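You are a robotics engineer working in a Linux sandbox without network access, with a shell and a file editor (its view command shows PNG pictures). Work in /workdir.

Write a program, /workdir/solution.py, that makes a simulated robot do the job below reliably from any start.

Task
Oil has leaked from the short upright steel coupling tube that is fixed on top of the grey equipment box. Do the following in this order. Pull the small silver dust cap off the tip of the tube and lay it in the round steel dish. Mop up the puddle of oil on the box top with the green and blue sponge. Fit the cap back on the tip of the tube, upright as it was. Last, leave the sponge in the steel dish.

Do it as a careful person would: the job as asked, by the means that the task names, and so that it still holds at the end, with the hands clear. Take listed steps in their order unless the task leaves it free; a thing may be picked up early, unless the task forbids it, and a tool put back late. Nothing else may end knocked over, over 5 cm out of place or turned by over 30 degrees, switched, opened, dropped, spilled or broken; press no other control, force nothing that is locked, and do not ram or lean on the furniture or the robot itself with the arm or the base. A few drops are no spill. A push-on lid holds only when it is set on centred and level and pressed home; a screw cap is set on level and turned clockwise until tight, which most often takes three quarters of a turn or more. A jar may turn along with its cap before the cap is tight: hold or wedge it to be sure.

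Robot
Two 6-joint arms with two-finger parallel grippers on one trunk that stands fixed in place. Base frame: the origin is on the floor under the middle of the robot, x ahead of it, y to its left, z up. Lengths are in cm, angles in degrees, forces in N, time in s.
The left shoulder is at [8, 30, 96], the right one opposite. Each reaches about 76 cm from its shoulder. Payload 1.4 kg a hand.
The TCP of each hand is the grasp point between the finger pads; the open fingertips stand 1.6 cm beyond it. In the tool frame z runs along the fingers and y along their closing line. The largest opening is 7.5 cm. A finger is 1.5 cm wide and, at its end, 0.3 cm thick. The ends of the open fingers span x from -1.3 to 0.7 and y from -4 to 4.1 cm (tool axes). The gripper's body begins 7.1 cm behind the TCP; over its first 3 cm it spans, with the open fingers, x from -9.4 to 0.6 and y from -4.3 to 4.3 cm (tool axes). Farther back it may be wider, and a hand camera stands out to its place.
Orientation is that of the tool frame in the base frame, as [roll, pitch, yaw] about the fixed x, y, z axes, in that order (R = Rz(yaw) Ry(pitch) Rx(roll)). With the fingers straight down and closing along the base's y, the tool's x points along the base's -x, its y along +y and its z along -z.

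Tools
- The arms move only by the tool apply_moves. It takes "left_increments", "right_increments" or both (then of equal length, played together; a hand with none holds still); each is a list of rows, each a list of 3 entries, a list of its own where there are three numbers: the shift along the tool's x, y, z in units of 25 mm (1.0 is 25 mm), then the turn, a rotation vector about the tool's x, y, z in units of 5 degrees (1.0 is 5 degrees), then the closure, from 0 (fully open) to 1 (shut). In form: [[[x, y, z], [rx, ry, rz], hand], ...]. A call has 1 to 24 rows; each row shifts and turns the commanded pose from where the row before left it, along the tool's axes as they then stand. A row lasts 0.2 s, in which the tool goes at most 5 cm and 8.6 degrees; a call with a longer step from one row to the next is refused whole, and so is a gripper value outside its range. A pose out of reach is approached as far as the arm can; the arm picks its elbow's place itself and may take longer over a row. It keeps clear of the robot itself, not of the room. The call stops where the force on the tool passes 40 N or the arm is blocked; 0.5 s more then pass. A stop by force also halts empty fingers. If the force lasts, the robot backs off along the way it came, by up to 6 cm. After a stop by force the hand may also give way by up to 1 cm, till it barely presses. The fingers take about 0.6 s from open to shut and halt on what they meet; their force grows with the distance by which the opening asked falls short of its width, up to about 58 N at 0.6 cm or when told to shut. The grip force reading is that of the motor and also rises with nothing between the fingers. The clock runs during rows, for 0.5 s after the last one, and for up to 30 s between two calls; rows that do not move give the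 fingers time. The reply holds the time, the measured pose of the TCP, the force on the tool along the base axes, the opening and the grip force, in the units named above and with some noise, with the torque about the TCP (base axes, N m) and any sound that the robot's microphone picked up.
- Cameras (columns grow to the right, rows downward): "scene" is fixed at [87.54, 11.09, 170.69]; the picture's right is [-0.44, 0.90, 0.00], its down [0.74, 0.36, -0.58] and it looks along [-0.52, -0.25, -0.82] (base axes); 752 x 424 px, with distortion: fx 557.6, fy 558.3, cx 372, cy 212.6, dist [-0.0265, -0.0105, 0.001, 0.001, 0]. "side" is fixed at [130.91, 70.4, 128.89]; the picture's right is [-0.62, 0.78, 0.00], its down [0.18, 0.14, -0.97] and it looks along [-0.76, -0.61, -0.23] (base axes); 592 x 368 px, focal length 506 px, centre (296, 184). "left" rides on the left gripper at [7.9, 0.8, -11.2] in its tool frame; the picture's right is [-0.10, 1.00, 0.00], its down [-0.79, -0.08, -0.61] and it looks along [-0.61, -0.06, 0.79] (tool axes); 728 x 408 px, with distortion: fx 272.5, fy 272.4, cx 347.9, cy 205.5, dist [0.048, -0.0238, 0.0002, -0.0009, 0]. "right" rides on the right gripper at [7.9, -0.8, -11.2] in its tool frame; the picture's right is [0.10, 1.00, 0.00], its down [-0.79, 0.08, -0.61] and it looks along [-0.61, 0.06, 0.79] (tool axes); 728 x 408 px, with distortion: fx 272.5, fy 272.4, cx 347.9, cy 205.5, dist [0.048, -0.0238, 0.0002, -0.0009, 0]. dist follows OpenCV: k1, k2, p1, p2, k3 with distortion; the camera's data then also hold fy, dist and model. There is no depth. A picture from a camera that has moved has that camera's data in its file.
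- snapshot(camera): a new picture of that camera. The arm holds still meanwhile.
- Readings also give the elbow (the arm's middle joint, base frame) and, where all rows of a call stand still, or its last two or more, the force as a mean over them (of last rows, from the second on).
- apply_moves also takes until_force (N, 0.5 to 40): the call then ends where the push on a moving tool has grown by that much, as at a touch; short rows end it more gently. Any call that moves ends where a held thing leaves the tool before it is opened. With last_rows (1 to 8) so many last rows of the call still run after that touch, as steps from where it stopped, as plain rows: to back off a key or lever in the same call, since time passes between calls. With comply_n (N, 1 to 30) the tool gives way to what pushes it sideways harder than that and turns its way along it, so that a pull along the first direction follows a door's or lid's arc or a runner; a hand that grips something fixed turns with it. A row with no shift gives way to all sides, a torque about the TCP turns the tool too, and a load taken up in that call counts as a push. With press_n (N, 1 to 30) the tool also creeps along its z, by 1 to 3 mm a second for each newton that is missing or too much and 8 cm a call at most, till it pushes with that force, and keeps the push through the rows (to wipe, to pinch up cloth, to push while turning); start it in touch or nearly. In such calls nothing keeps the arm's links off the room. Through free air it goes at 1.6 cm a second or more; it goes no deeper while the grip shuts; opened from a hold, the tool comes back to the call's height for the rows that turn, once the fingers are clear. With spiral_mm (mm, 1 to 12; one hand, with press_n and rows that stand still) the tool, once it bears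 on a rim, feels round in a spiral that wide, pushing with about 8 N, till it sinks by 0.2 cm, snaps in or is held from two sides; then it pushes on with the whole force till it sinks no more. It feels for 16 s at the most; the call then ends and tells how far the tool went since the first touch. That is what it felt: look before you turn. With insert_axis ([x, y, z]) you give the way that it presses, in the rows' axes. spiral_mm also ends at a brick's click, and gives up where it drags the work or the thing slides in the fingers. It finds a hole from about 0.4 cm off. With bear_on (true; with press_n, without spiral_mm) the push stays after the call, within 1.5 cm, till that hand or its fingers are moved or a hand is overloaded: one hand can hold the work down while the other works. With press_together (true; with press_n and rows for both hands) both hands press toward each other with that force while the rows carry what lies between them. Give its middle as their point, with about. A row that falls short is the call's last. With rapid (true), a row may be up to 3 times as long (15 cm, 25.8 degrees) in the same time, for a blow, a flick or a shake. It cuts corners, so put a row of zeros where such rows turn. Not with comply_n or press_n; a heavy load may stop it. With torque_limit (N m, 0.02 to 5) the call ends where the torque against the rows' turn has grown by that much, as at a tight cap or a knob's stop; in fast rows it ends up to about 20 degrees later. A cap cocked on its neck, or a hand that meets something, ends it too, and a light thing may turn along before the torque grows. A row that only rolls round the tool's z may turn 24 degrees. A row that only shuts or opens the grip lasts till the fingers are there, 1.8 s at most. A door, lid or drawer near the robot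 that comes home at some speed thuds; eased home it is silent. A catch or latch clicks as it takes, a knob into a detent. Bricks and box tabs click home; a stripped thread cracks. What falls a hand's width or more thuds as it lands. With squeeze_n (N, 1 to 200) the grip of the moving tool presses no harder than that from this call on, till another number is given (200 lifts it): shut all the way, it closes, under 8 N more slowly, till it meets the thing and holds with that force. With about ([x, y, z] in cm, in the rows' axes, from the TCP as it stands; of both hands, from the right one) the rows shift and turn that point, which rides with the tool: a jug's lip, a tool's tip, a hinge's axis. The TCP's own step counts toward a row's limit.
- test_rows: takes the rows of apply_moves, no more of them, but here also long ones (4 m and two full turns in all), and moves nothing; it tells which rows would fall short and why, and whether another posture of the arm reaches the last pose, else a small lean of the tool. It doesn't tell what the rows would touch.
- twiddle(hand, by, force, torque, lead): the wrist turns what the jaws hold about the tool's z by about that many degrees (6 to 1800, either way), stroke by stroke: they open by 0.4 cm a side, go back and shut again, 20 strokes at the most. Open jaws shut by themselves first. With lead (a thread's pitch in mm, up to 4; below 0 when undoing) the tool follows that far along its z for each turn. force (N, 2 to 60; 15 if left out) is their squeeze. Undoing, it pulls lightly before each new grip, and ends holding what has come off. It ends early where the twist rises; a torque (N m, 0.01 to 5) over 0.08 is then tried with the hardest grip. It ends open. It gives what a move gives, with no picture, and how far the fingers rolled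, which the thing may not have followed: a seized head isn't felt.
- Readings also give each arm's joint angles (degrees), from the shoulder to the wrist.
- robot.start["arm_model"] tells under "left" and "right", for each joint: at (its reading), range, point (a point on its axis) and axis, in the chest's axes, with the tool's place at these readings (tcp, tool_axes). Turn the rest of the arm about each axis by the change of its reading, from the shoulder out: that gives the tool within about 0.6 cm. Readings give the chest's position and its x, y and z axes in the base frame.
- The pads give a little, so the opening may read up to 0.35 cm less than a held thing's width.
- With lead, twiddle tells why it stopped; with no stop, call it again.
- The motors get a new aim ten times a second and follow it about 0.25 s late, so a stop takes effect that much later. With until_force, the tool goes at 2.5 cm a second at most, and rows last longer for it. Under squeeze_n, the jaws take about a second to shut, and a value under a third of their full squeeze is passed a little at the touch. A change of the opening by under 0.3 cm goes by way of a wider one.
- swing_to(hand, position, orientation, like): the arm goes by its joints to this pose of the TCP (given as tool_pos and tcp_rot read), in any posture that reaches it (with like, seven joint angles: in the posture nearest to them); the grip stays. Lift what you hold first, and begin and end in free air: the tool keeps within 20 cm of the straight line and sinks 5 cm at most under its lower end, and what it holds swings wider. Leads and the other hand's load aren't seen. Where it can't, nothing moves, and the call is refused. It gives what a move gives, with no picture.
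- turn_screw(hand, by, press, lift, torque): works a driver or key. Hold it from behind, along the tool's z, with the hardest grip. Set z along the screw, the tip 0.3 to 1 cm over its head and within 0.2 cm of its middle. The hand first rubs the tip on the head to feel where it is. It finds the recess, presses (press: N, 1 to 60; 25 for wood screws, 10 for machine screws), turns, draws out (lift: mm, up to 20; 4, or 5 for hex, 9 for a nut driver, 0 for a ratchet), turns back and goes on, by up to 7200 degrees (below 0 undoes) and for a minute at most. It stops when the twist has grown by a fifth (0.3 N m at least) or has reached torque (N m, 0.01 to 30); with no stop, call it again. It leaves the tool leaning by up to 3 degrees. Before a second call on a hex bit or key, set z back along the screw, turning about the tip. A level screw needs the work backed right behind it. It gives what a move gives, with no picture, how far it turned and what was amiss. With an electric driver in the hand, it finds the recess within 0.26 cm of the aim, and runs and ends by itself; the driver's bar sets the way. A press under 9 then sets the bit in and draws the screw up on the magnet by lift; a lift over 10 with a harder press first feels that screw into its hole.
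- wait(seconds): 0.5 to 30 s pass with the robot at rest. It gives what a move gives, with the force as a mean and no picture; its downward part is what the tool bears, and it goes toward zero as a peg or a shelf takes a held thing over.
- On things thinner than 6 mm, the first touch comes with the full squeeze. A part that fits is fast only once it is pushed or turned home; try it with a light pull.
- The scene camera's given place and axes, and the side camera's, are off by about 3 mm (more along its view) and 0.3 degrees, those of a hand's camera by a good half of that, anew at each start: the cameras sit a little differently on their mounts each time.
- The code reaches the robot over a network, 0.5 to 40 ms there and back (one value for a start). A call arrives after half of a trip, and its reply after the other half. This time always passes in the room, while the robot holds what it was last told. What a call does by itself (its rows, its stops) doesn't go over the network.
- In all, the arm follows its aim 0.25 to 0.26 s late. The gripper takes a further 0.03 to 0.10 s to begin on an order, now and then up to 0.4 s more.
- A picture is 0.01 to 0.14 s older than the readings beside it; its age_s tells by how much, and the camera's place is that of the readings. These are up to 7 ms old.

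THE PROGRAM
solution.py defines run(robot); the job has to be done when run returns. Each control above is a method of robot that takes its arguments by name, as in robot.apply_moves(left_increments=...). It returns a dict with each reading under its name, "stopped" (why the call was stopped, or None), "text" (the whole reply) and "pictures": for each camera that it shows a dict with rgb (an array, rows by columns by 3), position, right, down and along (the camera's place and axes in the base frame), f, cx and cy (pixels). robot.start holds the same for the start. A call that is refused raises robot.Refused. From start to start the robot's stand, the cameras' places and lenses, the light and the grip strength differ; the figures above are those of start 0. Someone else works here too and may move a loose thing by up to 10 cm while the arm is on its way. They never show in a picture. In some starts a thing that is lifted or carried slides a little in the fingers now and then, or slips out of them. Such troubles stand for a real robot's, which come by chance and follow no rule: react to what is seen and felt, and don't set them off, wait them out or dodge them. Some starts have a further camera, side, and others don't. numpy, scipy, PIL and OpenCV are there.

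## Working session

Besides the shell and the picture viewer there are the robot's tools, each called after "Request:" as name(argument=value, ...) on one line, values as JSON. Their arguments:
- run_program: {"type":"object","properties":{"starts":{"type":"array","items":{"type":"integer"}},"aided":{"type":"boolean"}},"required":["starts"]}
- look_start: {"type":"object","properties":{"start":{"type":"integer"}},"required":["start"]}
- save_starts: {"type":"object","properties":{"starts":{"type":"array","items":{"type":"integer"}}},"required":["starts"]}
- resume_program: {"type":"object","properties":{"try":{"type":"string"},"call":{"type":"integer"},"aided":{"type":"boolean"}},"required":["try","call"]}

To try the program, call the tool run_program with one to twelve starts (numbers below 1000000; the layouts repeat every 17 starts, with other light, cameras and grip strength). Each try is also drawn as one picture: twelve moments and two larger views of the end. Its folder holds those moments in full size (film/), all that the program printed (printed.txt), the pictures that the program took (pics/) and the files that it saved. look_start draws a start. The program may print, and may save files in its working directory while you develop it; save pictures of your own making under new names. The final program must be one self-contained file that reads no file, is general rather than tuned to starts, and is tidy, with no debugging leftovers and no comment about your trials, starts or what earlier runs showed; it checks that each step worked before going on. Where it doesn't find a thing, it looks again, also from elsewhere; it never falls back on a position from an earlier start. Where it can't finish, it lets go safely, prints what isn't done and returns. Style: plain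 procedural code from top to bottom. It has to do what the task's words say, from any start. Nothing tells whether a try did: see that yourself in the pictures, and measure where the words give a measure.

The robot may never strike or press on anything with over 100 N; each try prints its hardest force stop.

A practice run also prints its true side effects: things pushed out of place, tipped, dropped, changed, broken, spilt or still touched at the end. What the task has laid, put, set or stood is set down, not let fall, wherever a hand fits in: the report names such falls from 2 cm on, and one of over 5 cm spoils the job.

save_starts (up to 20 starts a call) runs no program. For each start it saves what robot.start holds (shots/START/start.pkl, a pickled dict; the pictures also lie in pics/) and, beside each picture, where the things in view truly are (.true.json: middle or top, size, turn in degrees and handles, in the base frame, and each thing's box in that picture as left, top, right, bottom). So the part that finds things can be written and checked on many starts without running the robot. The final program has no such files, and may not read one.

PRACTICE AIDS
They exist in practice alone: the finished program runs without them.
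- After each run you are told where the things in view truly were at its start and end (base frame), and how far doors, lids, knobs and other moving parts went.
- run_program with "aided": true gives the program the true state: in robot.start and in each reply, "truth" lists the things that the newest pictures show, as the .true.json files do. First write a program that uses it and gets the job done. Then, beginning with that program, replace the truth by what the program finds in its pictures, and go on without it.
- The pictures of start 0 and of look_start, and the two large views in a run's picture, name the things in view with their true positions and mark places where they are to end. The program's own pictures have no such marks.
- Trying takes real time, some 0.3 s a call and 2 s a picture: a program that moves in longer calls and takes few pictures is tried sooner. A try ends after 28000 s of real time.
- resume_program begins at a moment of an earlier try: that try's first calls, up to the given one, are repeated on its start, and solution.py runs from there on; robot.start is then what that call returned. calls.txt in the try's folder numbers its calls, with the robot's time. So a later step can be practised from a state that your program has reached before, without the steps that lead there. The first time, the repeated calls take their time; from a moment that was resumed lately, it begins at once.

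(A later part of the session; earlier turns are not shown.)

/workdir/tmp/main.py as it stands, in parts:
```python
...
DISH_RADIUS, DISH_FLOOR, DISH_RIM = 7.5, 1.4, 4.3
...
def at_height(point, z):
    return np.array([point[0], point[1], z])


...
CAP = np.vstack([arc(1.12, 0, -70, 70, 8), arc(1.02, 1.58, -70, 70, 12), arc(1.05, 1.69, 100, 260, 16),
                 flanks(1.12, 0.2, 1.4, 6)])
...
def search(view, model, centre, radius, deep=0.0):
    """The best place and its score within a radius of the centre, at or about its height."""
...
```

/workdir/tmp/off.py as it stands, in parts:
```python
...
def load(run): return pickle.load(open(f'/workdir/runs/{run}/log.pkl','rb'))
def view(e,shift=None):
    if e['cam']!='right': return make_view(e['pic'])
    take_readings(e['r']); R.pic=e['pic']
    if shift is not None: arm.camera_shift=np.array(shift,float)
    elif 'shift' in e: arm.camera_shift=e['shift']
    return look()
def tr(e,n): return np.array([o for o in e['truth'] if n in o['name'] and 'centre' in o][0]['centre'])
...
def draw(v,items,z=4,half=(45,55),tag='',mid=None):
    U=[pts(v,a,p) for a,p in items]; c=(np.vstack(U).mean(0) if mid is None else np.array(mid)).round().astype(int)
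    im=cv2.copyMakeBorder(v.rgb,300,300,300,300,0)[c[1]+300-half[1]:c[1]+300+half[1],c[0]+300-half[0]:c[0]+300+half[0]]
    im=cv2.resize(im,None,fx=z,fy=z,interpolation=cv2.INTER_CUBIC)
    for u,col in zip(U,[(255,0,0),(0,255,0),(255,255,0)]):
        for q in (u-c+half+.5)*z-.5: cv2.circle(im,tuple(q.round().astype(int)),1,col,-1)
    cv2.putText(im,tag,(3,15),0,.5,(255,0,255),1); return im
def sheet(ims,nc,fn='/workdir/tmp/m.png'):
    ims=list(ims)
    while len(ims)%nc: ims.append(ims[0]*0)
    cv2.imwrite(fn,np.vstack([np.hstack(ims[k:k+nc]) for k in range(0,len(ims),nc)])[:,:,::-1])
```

View /workdir/tmp/m.png

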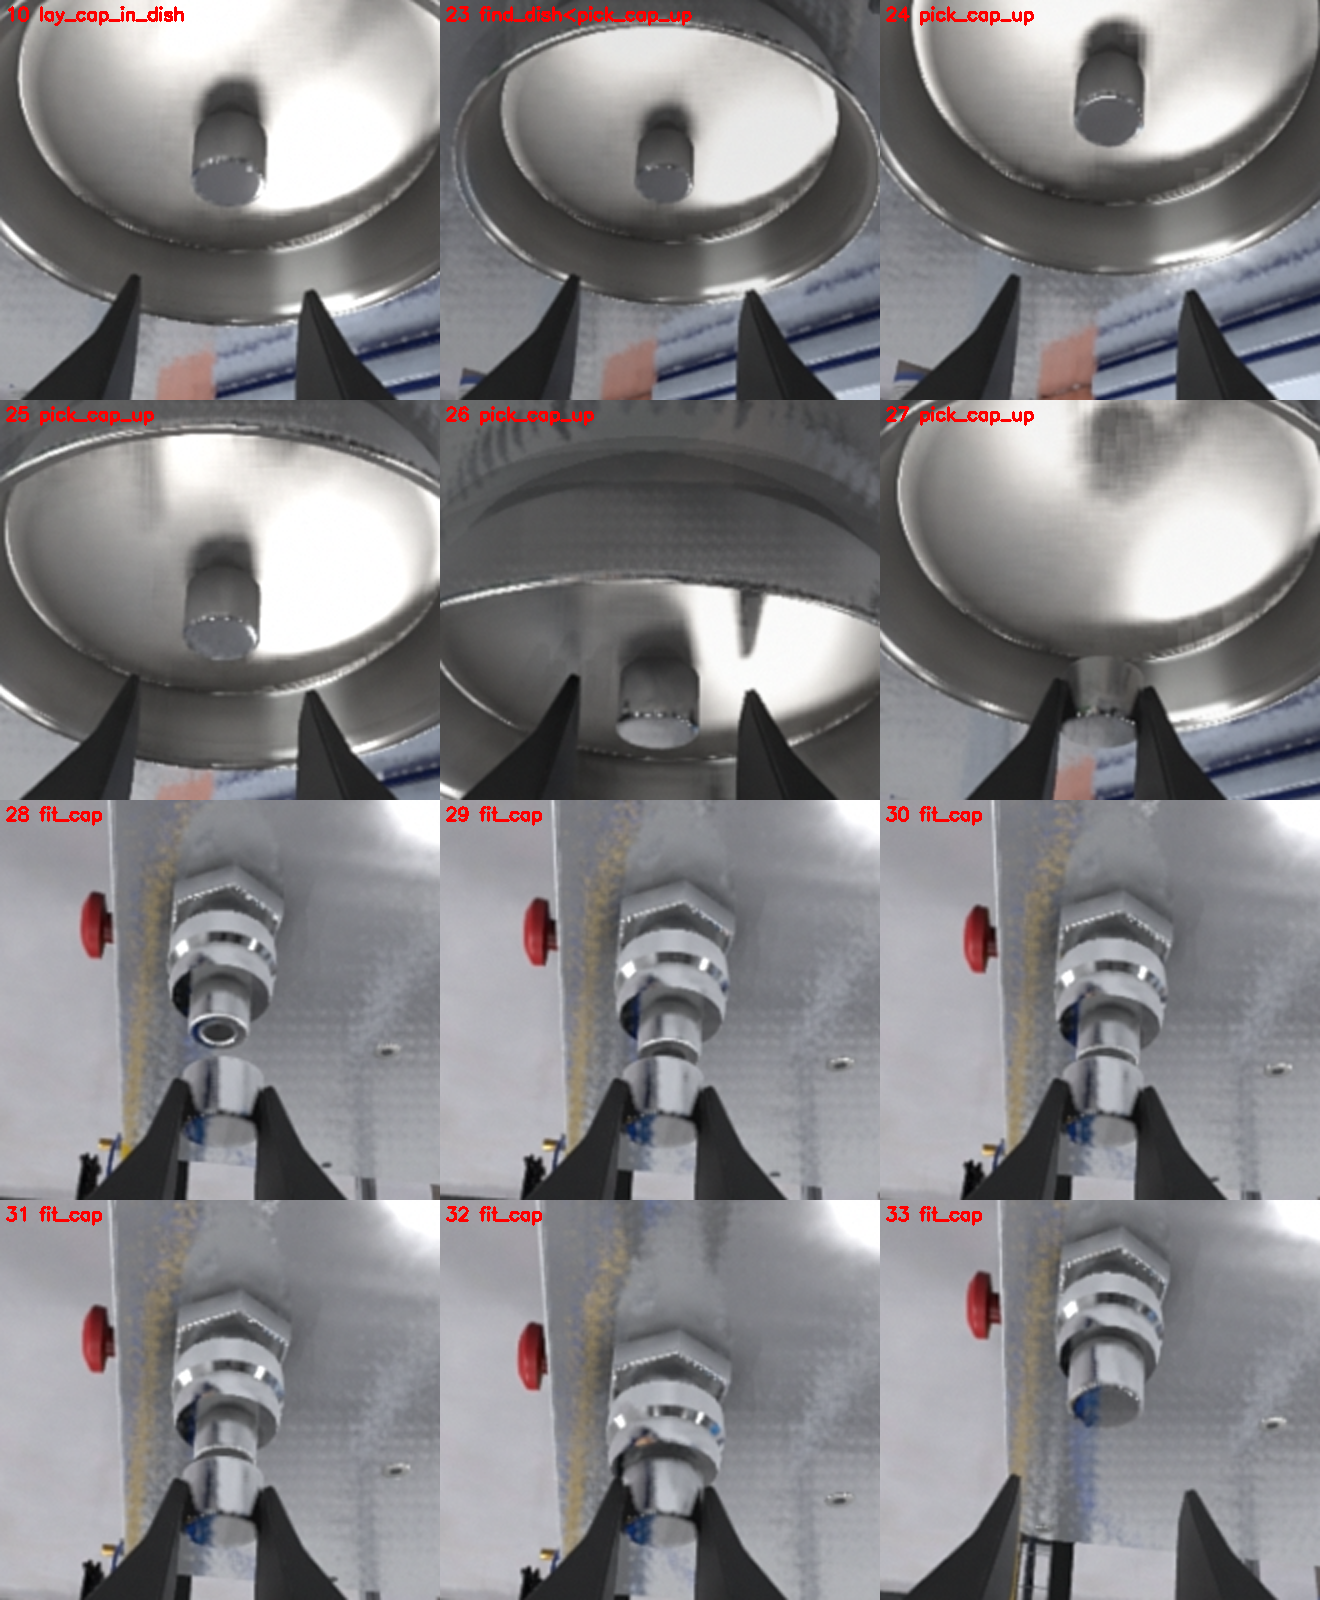

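Request:
run_program(starts=[1,2,3,4,5,6], aided=true)

```text
start 1: the program ran to its end; ended at 160 s after 100 calls; force stops 0; side effects: parts dish is still touched; picture: runs/010_start1/film.png
truly, at the start (base frame, cm): coupling dust cap middle [55.0, -26.5, 90.9], turned 0.0 degrees; parts dish top [43.4, 5.0, 88.0], turned 0.0 degrees; sponge middle [42.4, -10.0, 88.2]; antenna middle [55.3, -31.7, 70.0], turned to 0.0 degrees (shut 0.0, open 180.0); round locating nest middle [38.0, 31.0, 90.7], turned 0.0 degrees; pendant stop button middle [31.1, -8.0, 80.3], slid to 0.0 (shut 0.0, open 0.5); emergency stop button middle [68.7, -32.7, 74.9], slid to 0.0 (shut 0.0, open 0.6); steel parts dish middle [43.4, 5.0, 88.7], turned 0.0 degrees; blue reset button middle [68.8, -30.6, 68.7], slid to -0.0 (shut 0.0, open 0.3); sealed kit pack middle [54.5, 30.5, 90.6], turned 1.0 degrees; sealed kit pack middle [54.3, 30.5, 87.9], turned 0.0 degrees; cordless control pendant middle [30.8, 1.0, 67.5], turned -90.0 degrees; pendant power switch middle [31.1, 10.0, 79.5], turned to 90.0 degrees (shut 0.0, open 90.0)
truly, at the end (base frame, cm): coupling dust cap middle [43.9, 7.9, 88.8], turned 41.0 degrees; parts dish top [43.4, 5.0, 88.0], turned 0.0 degrees; sponge middle [42.8, -9.8, 88.2]; steel parts dish middle [43.4, 5.0, 88.7], turned 0.0 degrees; pendant power switch middle [31.1, 10.0, 79.5], turned to 90.0 degrees (shut 0.0, open 90.0); pendant stop button middle [31.1, -8.0, 80.3], slid to 0.0 (shut 0.0, open 0.5); round locating nest middle [38.0, 31.0, 90.7], turned 0.0 degrees; cordless control pendant middle [30.8, 1.0, 67.5], turned -90.0 degrees; sealed kit pack middle [54.3, 30.5, 87.9], turned 0.0 degrees; sealed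 kit pack middle [54.5, 30.5, 90.6], turned 1.0 degrees; oblong locating nest middle [71.9, 31.5, 90.7], turned 1.0 degrees
truly, parts that move: antenna turns from 0 (shut) to 180 (open) degrees: 0 at the start, 0 to 0 on the way, 0 at the end; pendant stop button slides from 0 (shut) to 5 (open) mm: 0 at the start, 0 to 0 on the way, 0 at the end; emergency stop button slides from 0 (shut) to 6 (open) mm: 0 at the start, 0 to 0 on the way, 0 at the end; blue reset button slides from 0 (shut) to 3 (open) mm: -0 at the start, -0 to -0 on the way, -0 at the end; pendant power switch turns from 0 (shut) to 90 (open) degrees: 90 at the start, 90 to 90 on the way, 90 at the end
Not done: Failed('the cap was not gripped')
calls 100 t 160.1 cpu 5 sounds [(19, 'pop')] stops []

start 2: the program ran to its end; ended at 285 s after 189 calls; force stops 0; side effects: none; picture: runs/010_start2/film.png
truly, at the start (base frame, cm): coupling dust cap middle [55.0, -21.5, 90.9], turned 0.0 degrees; parts dish top [43.4, 10.0, 88.0], turned 0.0 degrees; sponge middle [42.4, -5.0, 88.2]; pendant power switch middle [31.1, 15.0, 79.5], turned to 90.0 degrees (shut 0.0, open 90.0); round locating nest middle [38.0, 36.0, 90.7], turned 0.0 degrees; steel parts dish middle [43.4, 10.0, 88.7], turned 0.0 degrees; antenna middle [55.3, -26.7, 70.0], turned to 0.0 degrees (shut 0.0, open 180.0); sealed kit pack middle [54.3, 35.5, 87.9], turned 0.0 degrees; sealed kit pack middle [54.5, 35.5, 90.6], turned 1.0 degrees; cordless control pendant middle [30.8, 6.0, 67.5], turned -90.0 degrees; pendant stop button middle [31.1, -3.0, 80.3], slid to 0.0 (shut 0.0, open 0.5); emergency stop button middle [68.7, -27.7, 74.9], slid to 0.0 (shut 0.0, open 0.6); blue reset button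 middle [68.8, -25.6, 68.7], slid to -0.0 (shut 0.0, open 0.3); oblong locating nest middle [71.9, 36.5, 90.7], turned 1.0 degrees
truly, at the end (base frame, cm): coupling dust cap middle [55.0, -21.5, 90.9], turned 2.0 degrees; parts dish top [43.4, 10.0, 88.0], turned 0.0 degrees; sponge middle [43.4, 10.0, 89.6]; steel parts dish middle [43.4, 10.0, 88.7], turned 0.0 degrees; round locating nest middle [38.0, 36.0, 90.7], turned 0.0 degrees; pendant stop button middle [31.1, -3.0, 80.3], slid to 0.0 (shut 0.0, open 0.5); pendant power switch middle [31.1, 15.0, 79.5], turned to 90.0 degrees (shut 0.0, open 90.0); sealed kit pack middle [54.5, 35.5, 90.6], turned 1.0 degrees; sealed kit pack middle [54.3, 35.5, 87.9], turned 0.0 degrees; cordless control pendant middle [30.8, 6.0, 67.5], turned -90.0 degrees; oblong locating nest middle [71.9, 36.5, 90.7], turned 1.0 degrees
truly, parts that move: pendant power switch turns from 0 (shut) to 90 (open) degrees: 90 at the start, 90 to 90 on the way, 90 at the end; antenna turns from 0 (shut) to 180 (open) degrees: 0 at the start, 0 to 0 on the way, 0 at the end; pendant stop button slides from 0 (shut) to 5 (open) mm: 0 at the start, 0 to 0 on the way, 0 at the end; emergency stop button slides from 0 (shut) to 6 (open) mm: 0 at the start, 0 to 0 on the way, 0 at the end; blue reset button slides from 0 (shut) to 3 (open) mm: -0 at the start, -0 to -0 on the way, -0 at the end
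calls 189 t 284.6 cpu 7 sounds [(20, 'pop'), (154, 'snap')] stops []

start 3: the program ran to its end; ended at 235 s after 145 calls; force stops 0; side effects: none; picture: runs/010_start3/film.png
truly, at the start (base frame, cm): coupling dust cap middle [60.0, -26.5, 90.9], turned 0.0 degrees; parts dish top [48.4, 5.0, 88.0], turned 0.0 degrees; sponge middle [47.4, -10.0, 88.2]; round locating nest middle [43.0, 31.0, 90.7], turned 0.0 degrees; pendant power switch middle [36.1, 10.0, 79.5], turned to 90.0 degrees (shut 0.0, open 90.0); pendant stop button middle [36.1, -8.0, 80.3], slid to 0.0 (shut 0.0, open 0.5); antenna middle [60.3, -31.7, 70.0], turned to 0.0 degrees (shut 0.0, open 180.0); sealed kit pack middle [59.3, 30.5, 87.9], turned 0.0 degrees; sealed kit pack middle [59.5, 30.5, 90.6], turned 1.0 degrees; steel parts dish middle [48.4, 5.0, 88.7], turned 0.0 degrees; cordless control pendant middle [35.8, 1.0, 67.5], turned -90.0 degrees; blue reset button middle [73.8, -30.6, 68.7], slid to -0.0 (shut 0.0, open 0.3)
truly, at the end (base frame, cm): coupling dust cap middle [60.0, -26.5, 90.9], turned 3.0 degrees; parts dish top [48.4, 5.0, 88.0], turned 0.0 degrees; sponge middle [48.6, 5.0, 89.6]; steel parts dish middle [48.4, 5.0, 88.7], turned 0.0 degrees; round locating nest middle [43.0, 31.0, 90.7], turned 0.0 degrees; pendant stop button middle [36.1, -8.0, 80.3], slid to 0.0 (shut 0.0, open 0.5); pendant power switch middle [36.1, 10.0, 79.5], turned to 90.0 degrees (shut 0.0, open 90.0); sealed kit pack middle [59.5, 30.5, 90.6], turned 1.0 degrees; cordless control pendant middle [35.8, 1.0, 67.5], turned -90.0 degrees; sealed kit pack middle [59.3, 30.5, 87.9], turned 0.0 degrees
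truly, parts that move: pendant power switch turns from 0 (shut) to 90 (open) degrees: 90 at the start, 90 to 90 on the way, 90 at the end; pendant stop button slides from 0 (shut) to 5 (open) mm: 0 at the start, 0 to 0 on the way, 0 at the end; antenna turns from 0 (shut) to 180 (open) degrees: 0 at the start, 0 to 0 on the way, 0 at the end; blue reset button slides from 0 (shut) to 3 (open) mm: -0 at the start, -0 to -0 on the way, -0 at the end; emergency stop button slides from 0 (shut) to 6 (open) mm: 0 at the start, 0 to 0 on the way, 0 at the end; equipment box isolator turns from 0 (shut) to 90 (open) degrees: 90 at the start, 90 to 90 on the way, 90 at the end
calls 145 t 235.3 cpu 7 sounds [(22, 'pop'), (114, 'snap')] stops []

start 4: the program ran to its end; ended at 249 s after 156 calls; force stops 0; side effects: none; picture: runs/010_start4/film.png
truly, at the start (base frame, cm): coupling dust cap middle [55.0, -26.5, 90.9], turned 0.0 degrees; parts dish top [43.4, 5.0, 88.0], turned 0.0 degrees; sponge middle [42.4, -10.0, 88.2]; antenna middle [55.3, -31.7, 70.0], turned to 0.0 degrees (shut 0.0, open 180.0); round locating nest middle [38.0, 31.0, 90.7], turned 0.0 degrees; pendant stop button middle [31.1, -8.0, 80.3], slid to 0.0 (shut 0.0, open 0.5); emergency stop button middle [68.7, -32.7, 74.9], slid to 0.0 (shut 0.0, open 0.6); blue reset button middle [68.8, -30.6, 68.7], slid to -0.0 (shut 0.0, open 0.3); steel parts dish middle [43.4, 5.0, 88.7], turned 0.0 degrees; sealed kit pack middle [54.5, 30.5, 90.6], turned 1.0 degrees; sealed kit pack middle [54.3, 30.5, 87.9], turned 0.0 degrees; cordless control pendant middle [30.8, 1.0, 67.5], turned -90.0 degrees; pendant power switch middle [31.1, 10.0, 79.5], turned to 90.0 degrees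 (shut 0.0, open 90.0)
truly, at the end (base frame, cm): coupling dust cap middle [55.0, -26.5, 90.9], turned 1.0 degrees; parts dish top [43.4, 5.0, 88.0], turned 0.0 degrees; sponge middle [43.6, 5.1, 89.6]; steel parts dish middle [43.4, 5.0, 88.7], turned 0.0 degrees; pendant stop button middle [31.1, -8.0, 80.3], slid to 0.0 (shut 0.0, open 0.5); round locating nest middle [38.0, 31.0, 90.7], turned 0.0 degrees; pendant power switch middle [31.1, 10.0, 79.5], turned to 90.0 degrees (shut 0.0, open 90.0); cordless control pendant middle [30.8, 1.0, 67.5], turned -90.0 degrees; sealed kit pack middle [54.5, 30.5, 90.6], turned 1.0 degrees; sealed kit pack middle [54.3, 30.5, 87.9], turned 0.0 degrees
truly, parts that move: antenna turns from 0 (shut) to 180 (open) degrees: 0 at the start, 0 to 0 on the way, 0 at the end; pendant stop button slides from 0 (shut) to 5 (open) mm: 0 at the start, 0 to 0 on the way, 0 at the end; emergency stop button slides from 0 (shut) to 6 (open) mm: 0 at the start, 0 to 0 on the way, 0 at the end; blue reset button slides from 0 (shut) to 3 (open) mm: -0 at the start, -0 to -0 on the way, -0 at the end; pendant power switch turns from 0 (shut) to 90 (open) degrees: 90 at the start, 90 to 90 on the way, 90 at the end
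calls 156 t 249.2 cpu 7 sounds [(19, 'pop'), (123, 'snap')] stops []

start 5: the program ran to its end; ended at 258 s after 163 calls; force stops 0; side effects: none; picture: runs/010_start5/film.png
truly, at the start (base frame, cm): coupling dust cap middle [55.0, -21.5, 90.9], turned 0.0 degrees; parts dish top [43.4, 10.0, 88.0], turned 0.0 degrees; sponge middle [42.4, -5.0, 88.2]; pendant power switch middle [31.1, 15.0, 79.5], turned to 90.0 degrees (shut 0.0, open 90.0); round locating nest middle [38.0, 36.0, 90.7], turned 0.0 degrees; steel parts dish middle [43.4, 10.0, 88.7], turned 0.0 degrees; antenna middle [55.3, -26.7, 70.0], turned to 0.0 degrees (shut 0.0, open 180.0); sealed kit pack middle [54.3, 35.5, 87.9], turned 0.0 degrees; sealed kit pack middle [54.5, 35.5, 90.6], turned 1.0 degrees; cordless control pendant middle [30.8, 6.0, 67.5], turned -90.0 degrees; pendant stop button middle [31.1, -3.0, 80.3], slid to 0.0 (shut 0.0, open 0.5); emergency stop button middle [68.7, -27.7, 74.9], slid to 0.0 (shut 0.0, open 0.6); blue reset button middle [68.8, -25.6, 68.7], slid to -0.0 (shut 0.0, open 0.3); oblong locating nest middle [71.9, 36.5, 90.7], turned 1.0 degrees
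truly, at the end (base frame, cm): coupling dust cap middle [55.0, -21.5, 90.9], turned 0.0 degrees; parts dish top [43.4, 10.0, 88.0], turned 0.0 degrees; sponge middle [43.6, 10.4, 89.6]; steel parts dish middle [43.4, 10.0, 88.7], turned 0.0 degrees; round locating nest middle [38.0, 36.0, 90.7], turned 0.0 degrees; pendant stop button middle [31.1, -3.0, 80.3], slid to 0.0 (shut 0.0, open 0.5); pendant power switch middle [31.1, 15.0, 79.5], turned to 90.0 degrees (shut 0.0, open 90.0); sealed kit pack middle [54.5, 35.5, 90.6], turned 1.0 degrees; sealed kit pack middle [54.3, 35.5, 87.9], turned 0.0 degrees; cordless control pendant middle [30.8, 6.0, 67.5], turned -90.0 degrees; oblong locating nest middle [71.9, 36.5, 90.7], turned 1.0 degrees
truly, parts that move: pendant power switch turns from 0 (shut) to 90 (open) degrees: 90 at the start, 90 to 90 on the way, 90 at the end; antenna turns from 0 (shut) to 180 (open) degrees: 0 at the start, 0 to 0 on the way, 0 at the end; pendant stop button slides from 0 (shut) to 5 (open) mm: 0 at the start, 0 to 0 on the way, 0 at the end; emergency stop button slides from 0 (shut) to 6 (open) mm: 0 at the start, 0 to 0 on the way, 0 at the end; blue reset button slides from 0 (shut) to 3 (open) mm: -0 at the start, -0 to -0 on the way, -0 at the end; equipment box isolator turns from 0 (shut) to 90 (open) degrees: 90 at the start, 90 to 90 on the way, 90 at the end
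calls 163 t 257.9 cpu 7 sounds [(20, 'pop'), (129, 'snap')] stops []

start 6: the program ran to its end; ended at 243 s after 150 calls; force stops 0; side effects: none; picture: runs/010_start6/film.png
truly, at the start (base frame, cm): coupling dust cap middle [60.0, -26.5, 90.9], turned 0.0 degrees; parts dish top [48.4, 5.0, 88.0], turned 0.0 degrees; sponge middle [47.4, -10.0, 88.2]; round locating nest middle [43.0, 31.0, 90.7], turned 0.0 degrees; pendant power switch middle [36.1, 10.0, 79.5], turned to 90.0 degrees (shut 0.0, open 90.0); pendant stop button middle [36.1, -8.0, 80.3], slid to 0.0 (shut 0.0, open 0.5); antenna middle [60.3, -31.7, 70.0], turned to 0.0 degrees (shut 0.0, open 180.0); sealed kit pack middle [59.3, 30.5, 87.9], turned 0.0 degrees; sealed kit pack middle [59.5, 30.5, 90.6], turned 1.0 degrees; steel parts dish middle [48.4, 5.0, 88.7], turned 0.0 degrees; cordless control pendant middle [35.8, 1.0, 67.5], turned -90.0 degrees; blue reset button middle [73.8, -30.6, 68.7], slid to -0.0 (shut 0.0, open 0.3)
truly, at the end (base frame, cm): coupling dust cap middle [60.0, -26.5, 90.9], turned 1.0 degrees; parts dish top [48.4, 5.0, 88.0], turned 0.0 degrees; sponge middle [48.8, 5.3, 89.6]; steel parts dish middle [48.4, 5.0, 88.7], turned 0.0 degrees; round locating nest middle [43.0, 31.0, 90.7], turned 0.0 degrees; pendant stop button middle [36.1, -8.0, 80.3], slid to 0.0 (shut 0.0, open 0.5); pendant power switch middle [36.1, 10.0, 79.5], turned to 90.0 degrees (shut 0.0, open 90.0); cordless control pendant middle [35.8, 1.0, 67.5], turned -90.0 degrees; sealed kit pack middle [59.5, 30.5, 90.6], turned 1.0 degrees; sealed kit pack middle [59.3, 30.5, 87.9], turned 0.0 degrees
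truly, parts that move: pendant power switch turns from 0 (shut) to 90 (open) degrees: 90 at the start, 90 to 90 on the way, 90 at the end; pendant stop button slides from 0 (shut) to 5 (open) mm: 0 at the start, 0 to 0 on the way, 0 at the end; antenna turns from 0 (shut) to 180 (open) degrees: 0 at the start, 0 to 0 on the way, 0 at the end; blue reset button slides from 0 (shut) to 3 (open) mm: -0 at the start, -0 to -0 on the way, -0 at the end; emergency stop button slides from 0 (shut) to 6 (open) mm: 0 at the start, 0 to 0 on the way, 0 at the end
calls 150 t 243.4 cpu 6 sounds [(23, 'pop'), (118, 'snap')] stops []
```

```bash
cd /workdir && grep -n "^      #" runs/010_start1/trace.txt | sed 's/.*#\([0-9]*\) t\([0-9.]*\) \(\[[^]]*\]\).*gap \([0-9.]*\).*cap\(\[[^]]*\]\/[0-9]*\).*/\1 \2 \3 \4 \5/' | awk '{k=$7$8$9; if(k!=p) print; p=k}'; grep -n -A40 "== pick_cap_up" runs/010_start1/trace.txt | cut -c1-170 | sed 's/ sponge\[.*//'
```

```text
1 0.8 [39.78, -29.89, 88.56] 7.5 [55.0, -26.5, 90.9]/0
19 28.3 [54.74, -26.48, 92.48] 2.16 [55.1, -26.5, 91.4]/0
20 29.8 [55.84, -26.55, 94.64] 2.16 [56.2, -26.4, 93.6]/4
21 31.3 [54.43, -26.6, 94.71] 2.16 [54.8, -26.5, 93.7]/0
23 36.7 [40.02, 1.39, 94.73] 2.16 [40.2, 1.5, 93.5]/1
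24 37.6 [40.02, 1.49, 94.72] 2.16 [40.2, 1.6, 93.5]/1
26 40.3 [42.96, 4.51, 94.64] 2.16 [43.1, 4.7, 93.3]/0
28 42.6 [42.96, 4.58, 91.29] 2.16 [43.1, 4.8, 90.0]/0
29 44.1 [42.97, 4.68, 90.3] 2.16 [43.2, 4.8, 89.0]/1
30 45.2 [43.07, 4.78, 90.14] 2.16 [43.3, 4.9, 88.9]/1
32 47.7 [43.1, 4.75, 90.16] 4.46 [43.3, 4.9, 88.8]/0
86 147.1 [43.07, 4.93, 96.9] 4.49 [43.9, 7.9, 88.8]/0
161:== pick_cap_up
162-      #83 t139.1 [44.82, -26.29, 97.06] [-178.7, 29.0, -174.0] gap 4.49/0.0  cap[43.3, 4.9, 88.8]/0
163-== find_dish
164-      #84 t144.4 [40.5, 2.51, 97.32] [-178.5, 29.2, -135.8] gap 4.49/0.0  cap[43.3, 4.9, 88.8]/0
165-    move [40.52  2.41 97.44]  err [-0.02  0.1  -0.12]
166-    shot 23 right find_dish<pick_cap_up
167-    search ['DISH'] -> ([43.5   5.16 86.98], 0.49)
168-    search ['CAP'] -> ([43.5   5.16 88.07], 0.43)
169-      #86 t147.1 [43.07, 4.93, 96.9] [-178.9, 29.5, -136.1] gap 4.49/0.1  cap[43.9, 7.9, 88.8]/0
170-    move [43.08  4.81 97.12]  err [-0.01  0.12 -0.22]
171-      #87 t148.1 [43.03, 4.8, 96.95] [-178.9, 29.4, -136.2] gap 4.49/0.1  cap[43.9, 7.9, 88.8]/0
172-    nudge [ 0.01 -0.1   0.18]
173-      #88 t149.0 [43.03, 4.8, 96.94] [-178.9, 29.3, -136.3] gap 4.49/0.1  cap[43.9, 7.9, 88.8]/0
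174-    nudge [0.04 0.01 0.14]
175-      #89 t149.9 [43.03, 4.81, 97.13] [-178.9, 29.4, -136.3] gap 4.49/0.1  cap[43.9, 7.9, 88.8]/0
176-    nudge [0.04 0.01 0.15]
177-    shot 24 right pick_cap_up
178-    refine ['CAP'] -> ([44.41  5.45 88.07], 0.08)
179-      #91 t152.5 [42.96, 4.91, 93.03] [-179.1, 29.8, -136.3] gap 4.49/0.0  cap[43.9, 7.9, 88.8]/0
180-    move [43.08  4.81 93.12]  err [-0.12  0.1  -0.09]
181-      #92 t153.4 [42.93, 4.78, 93.0] [-179.1, 29.5, -136.5] gap 4.49/0.0  cap[43.9, 7.9, 88.8]/0
182-    nudge [ 0.1  -0.08  0.07]
183-      #93 t154.3 [43.27, 4.89, 93.21] [-179.3, 30.3, -136.5] gap 4.49/0.1  cap[43.9, 7.9, 88.8]/0
184-    nudge [0.12 0.02 0.1 ]
185-      #94 t155.3 [43.08, 4.84, 93.07] [-179.3, 29.8, -136.4] gap 4.49/0.0  cap[43.9, 7.9, 88.8]/0
186-    nudge [-0.15 -0.07 -0.07]
187-    shot 25 right pick_cap_up
188-    refine ['CAP'] -> ([42.78  5.48 88.07], 0.19)
189-      #96 t157.5 [43.07, 4.89, 90.11] [-179.3, 30.0, -136.4] gap 4.49/0.0  cap[43.9, 7.9, 88.8]/0
190-    move [43.08  4.81 90.12]  err [-0.01  0.08 -0.01]
191-    shot 26 right pick_cap_up
192-    refine ['CAP'] -> ([45.04  5.81 88.07], 0.16)
193-      #98 t160.1 [43.08, 4.92, 89.88] [-179.2, 30.2, -136.5] gap 0.0/45.9  cap[43.9, 7.9, 88.8]/0
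194-    grasp [] -> False
195-    shot 27 right 
196-    shot 28 scene 
```

```bash
cd /workdir && cat > tmp/summ.py <<'E'
import sys,re
for run in sys.argv[1:]:
    t=open(run+'/trace.txt').read()
    sec=re.split(r'^== ',t,flags=re.M)
    out=[]
    for s in sec[1:]:
        name=s.split('\n')[0]
        n=len(re.findall(r'^      #',s,flags=re.M))
        oil=re.findall(r'see_oil \[\] -> (?:<\((\d+)|\[)',s)
        sc=re.findall(r"(?:search|refine) \['(\w+)'\] -> \(\[.*?\], ([\d.-]+)\)",s)
        gaps=re.findall(r'gap ([\d.]+)/[\d.]+[^\n]*\n    grasp \[\] -> (\w+)',s)
        out.append(f"{name}:{n}"+(f" oil{oil}" if oil else '')+(' '+' '.join(a[:2]+a[-1]+b[1:] for a,b in sc) if sc else '')+(f" g{[g[0] for g in gaps]}" if gaps else ''))
    print(run,' | '.join(out))
E
python tmp/summ.py runs/010_start*
```

```text
runs/010_start1 survey:3 oil['2433'] CAE.46 DIH.45 CAE.56 DIH.57 | pull_cap_off:9 CAE.57 CAE.55 CAE.46 COR.53 g['2.16'] | lay_cap_in_dish:0 | find_dish:9 DIH.46 CAP.42 | mop:0 | find_oil:3 oil['4038'] | pick_sponge_up:6 g['5.54'] | wipe:15 | put_sponge:9 | find_oil:3 oil[''] | pick_cap_up:1 | find_dish:11 DIH.49 CAP.43 CAP.08 CAP.19 CAP.16 g['0.0']
runs/010_start2 survey:3 oil['2934'] CAE.54 DIH.46 CAE.52 DIH.50 | pull_cap_off:12 CAE.53 CAE.53 CAE.47 COR.54 g['2.18'] | lay_cap_in_dish:0 | find_dish:8 DIH.43 CAP.51 | mop:0 | find_oil:3 oil['4041'] | pick_sponge_up:8 g['5.55'] | wipe:15 | put_sponge:7 | find_oil:3 oil[''] | pick_cap_up:1 | find_dish:10 DIH.52 CAP.44 CAP.57 CAP.46 CAP.37 HEP.28 g['2.19'] | fit_cap:49 BAE.64 HEP.55 BAE.63 HEP.50 BAE.62 HEP.42 BAE.60 HEP.31 BAE.63 HEP.46 BAE.63 HEP.46 BAE.63 HEP.46 BAE.63 HEP.47 CAE.55 | leave_sponge_in_dish:0 | find_dish:2 DIH.53 | pick_sponge_up:9 g['5.69'] | put_sponge:10
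runs/010_start3 survey:3 oil['2284'] CAE.53 DIH.49 CAE.57 DIH.59 | pull_cap_off:11 CAE.57 CAE.57 CAE.53 COR.58 g['2.14'] | lay_cap_in_dish:0 | find_dish:9 DIH.48 CAP.45 | mop:0 | find_oil:3 oil['3960'] | pick_sponge_up:7 g['5.66'] | wipe:15 | put_sponge:7 | find_oil:3 oil[''] | pick_cap_up:1 | find_dish:12 DIH.54 CAP.53 CAP.59 CAP.37 CAP.40 HEP.32 g['2.17'] | fit_cap:16 BAE.66 HEP.58 BAE.66 HEP.54 CAE.54 | leave_sponge_in_dish:0 | find_dish:2 DIH.55 | pick_sponge_up:6 g['5.54'] | put_sponge:9
runs/010_start4 survey:3 oil['2581'] CAE.51 DIH.45 CAE.51 DIH.53 | pull_cap_off:8 CAE.53 CAE.50 CAE.50 COR.50 g['2.16'] | lay_cap_in_dish:0 | find_dish:9 DIH.42 CAP.46 | mop:0 | find_oil:4 oil['4047'] | pick_sponge_up:6 g['5.54'] | wipe:15 | put_sponge:7 | find_oil:3 oil[''] | pick_cap_up:1 | find_dish:14 DIH.50 CAP.40 CAP.61 CAP.41 CAP.46 HEP.40 g['2.17'] | fit_cap:23 BAE.66 HEP.49 BAE.63 HEP.49 BAE.62 HEP.52 BAE.64 HEP.47 CAE.55 | leave_sponge_in_dish:0 | find_dish:2 DIH.49 | pick_sponge_up:8 g['5.41'] | put_sponge:9
runs/010_start5 survey:3 oil['3085'] CAE.54 DIH.51 CAE.54 DIH.56 | pull_cap_off:9 CAE.55 CAE.58 CAE.41 COR.55 g['2.19'] | lay_cap_in_dish:0 | find_dish:9 DIH.48 CAP.47 | mop:0 | find_oil:4 oil['3897'] | pick_sponge_up:6 g['5.57'] | wipe:15 | put_sponge:9 | find_oil:3 oil[''] | pick_cap_up:1 | find_dish:15 DIH.56 CAP.38 CAP.58 CAP.52 CAP.54 HEP.23 g['2.17'] | fit_cap:26 BAE.64 HEP.44 BAE.64 HEP.50 BAE.65 HEP.50 BAE.64 HEP.44 CAE.55 | leave_sponge_in_dish:0 | find_dish:2 DIH.55 | pick_sponge_up:8 g['5.56'] | put_sponge:9
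runs/010_start6 survey:3 oil['3242'] CAE.44 DIH.47 CAE.48 DIH.59 | pull_cap_off:12 CAE.58 CAE.54 CAE.49 COR.58 g['2.18'] | lay_cap_in_dish:0 | find_dish:9 DIH.49 CAP.38 | mop:0 | find_oil:3 oil['3943'] | pick_sponge_up:6 g['5.69'] | wipe:15 | put_sponge:9 | find_oil:3 oil[''] | pick_cap_up:1 | find_dish:14 DIH.54 CAP.46 CAP.57 CAP.36 CAP.48 HEP.17 g['2.14'] | fit_cap:17 BAE.66 HEP.48 BAE.66 HEP.55 CAE.54 | leave_sponge_in_dish:0 | find_dish:2 DIH.52 | pick_sponge_up:6 g['5.39'] | put_sponge:9
```

```bash
cd /workdir/tmp && cat > vc1.py <<'E'
from off import *
ims=[]
for run in ['009_start0']+[f'010_start{i}' for i in range(1,7)]:
    L=load(run); row=[]
    E=[e for e in L if 'pick_cap_up' in e['tag']][:4]
    for e in E:
        v=view(e); w=e['world']; z=w['cap'][2]
        t=time.time()
        p,s=search(v,CAP,at_height(w['dish'],z),14)
        c=tr(e,'dust cap')
        print(run,e['n'],p,round(s,2),'err',(p-c)[:2],'dz dish',round(w['dish'][2]+DISH_FLOOR-z,2),'top',round(w['top']+DISH_FLOOR-z,2),round(time.time()-t,2))
        ims.append(draw(v,[(CAP,p)],3,(45,40),f'{run[-1]} {s:.2f}'))
sheet(ims[:16]+ims[16:],4*1+0) if 0 else sheet(ims,4)
im=cv2.imread('m.png'); h=im.shape[0]//7
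cv2.imwrite('m.png',im)
E
python vc1.py
```

```text
009_start0 89 [48.3   5.47 88.76] 0.45 err [-0.1   0.67] dz dish 0.09 top -0.15 0.18
009_start0 91 [48.56  5.51 88.76] 0.59 err [0.16 0.71] dz dish 0.16 top -0.15 0.18
009_start0 93 [48.72  5.64 88.76] 0.45 err [0.32 0.84] dz dish 0.16 top -0.15 0.21
009_start0 97 [48.71  5.64 88.76] 0.52 err [0.31 0.84] dz dish 0.16 top -0.15 0.25
010_start1 85 [43.5   5.16 88.07] 0.43 err [0.2  0.26] dz dish 0.23 top -0.23 0.18
010_start1 90 [44.32  8.05 88.07] 0.48 err [0.42 0.15] dz dish 0.31 top -0.23 0.19
010_start1 95 [44.32  8.22 88.07] 0.35 err [0.42 0.32] dz dish 0.31 top -0.23 0.23
010_start1 97 [35.08  3.19 88.07] 0.34 err [-8.82 -4.71] dz dish 0.31 top -0.23 0.26
010_start2 87 [42.66 10.27 89.07] 0.44 err [-0.54  0.37] dz dish -0.48 top -0.65 0.18
010_start2 89 [42.49 10.01 89.07] 0.57 err [-0.71  0.11] dz dish -0.43 top -0.65 0.17
010_start2 94 [42.5  10.05 89.07] 0.46 err [-0.7   0.15] dz dish -0.43 top -0.65 0.21
010_start2 97 [47.75 20.83 89.07] 0.35 err [ 4.55 10.93] dz dish -0.43 top -0.65 0.24
010_start3 87 [47.92  4.68 88.65] 0.53 err [-0.48 -0.22] dz dish -0.19 top -0.08 0.16
010_start3 89 [48.05  4.84 88.65] 0.59 err [-0.35 -0.06] dz dish -0.15 top -0.08 0.17
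010_start3 95 [48.15  4.92 88.65] 0.37 err [-0.25  0.02] dz dish -0.15 top -0.08 0.2
010_start3 98 [48.02  4.7  88.65] 0.41 err [-0.38 -0.2 ] dz dish -0.15 top -0.08 0.25
010_start4 84 [43.38  4.53 88.06] 0.4 err [-0.02 -0.57] dz dish 0.11 top -0.24 0.16
010_start4 86 [43.45  4.68 88.06] 0.61 err [ 0.05 -0.42] dz dish 0.12 top -0.24 0.17
010_start4 92 [43.57  4.58 88.06] 0.41 err [ 0.17 -0.52] dz dish 0.12 top -0.24 0.21
010_start4 97 [43.58  4.71 88.06] 0.46 err [ 0.18 -0.39] dz dish 0.12 top -0.24 0.24
010_start5 86 [42.87  8.23 87.84] 0.38 err [-0.63 -1.67] dz dish 0.07 top -0.37 0.16
010_start5 91 [44.1   9.35 87.84] 0.58 err [ 0.6  -0.55] dz dish 0.14 top -0.37 0.17
010_start5 99 [44.    9.34 87.84] 0.52 err [ 0.5  -0.56] dz dish 0.14 top -0.37 0.21
010_start5 101 [44.05  9.64 87.84] 0.54 err [ 0.55 -0.26] dz dish 0.14 top -0.37 0.26
010_start6 88 [48.48  4.72 88.2 ] 0.46 err [ 0.08 -0.18] dz dish 0.06 top -0.25 0.17
010_start6 91 [48.83  4.87 88.2 ] 0.57 err [ 0.43 -0.03] dz dish 0.04 top -0.25 0.17
010_start6 95 [48.78  4.74 88.2 ] 0.36 err [ 0.38 -0.16] dz dish 0.04 top -0.25 0.21
010_start6 102 [48.9   4.93 88.2 ] 0.48 err [0.5  0.03] dz dish 0.04 top -0.25 0.25
```

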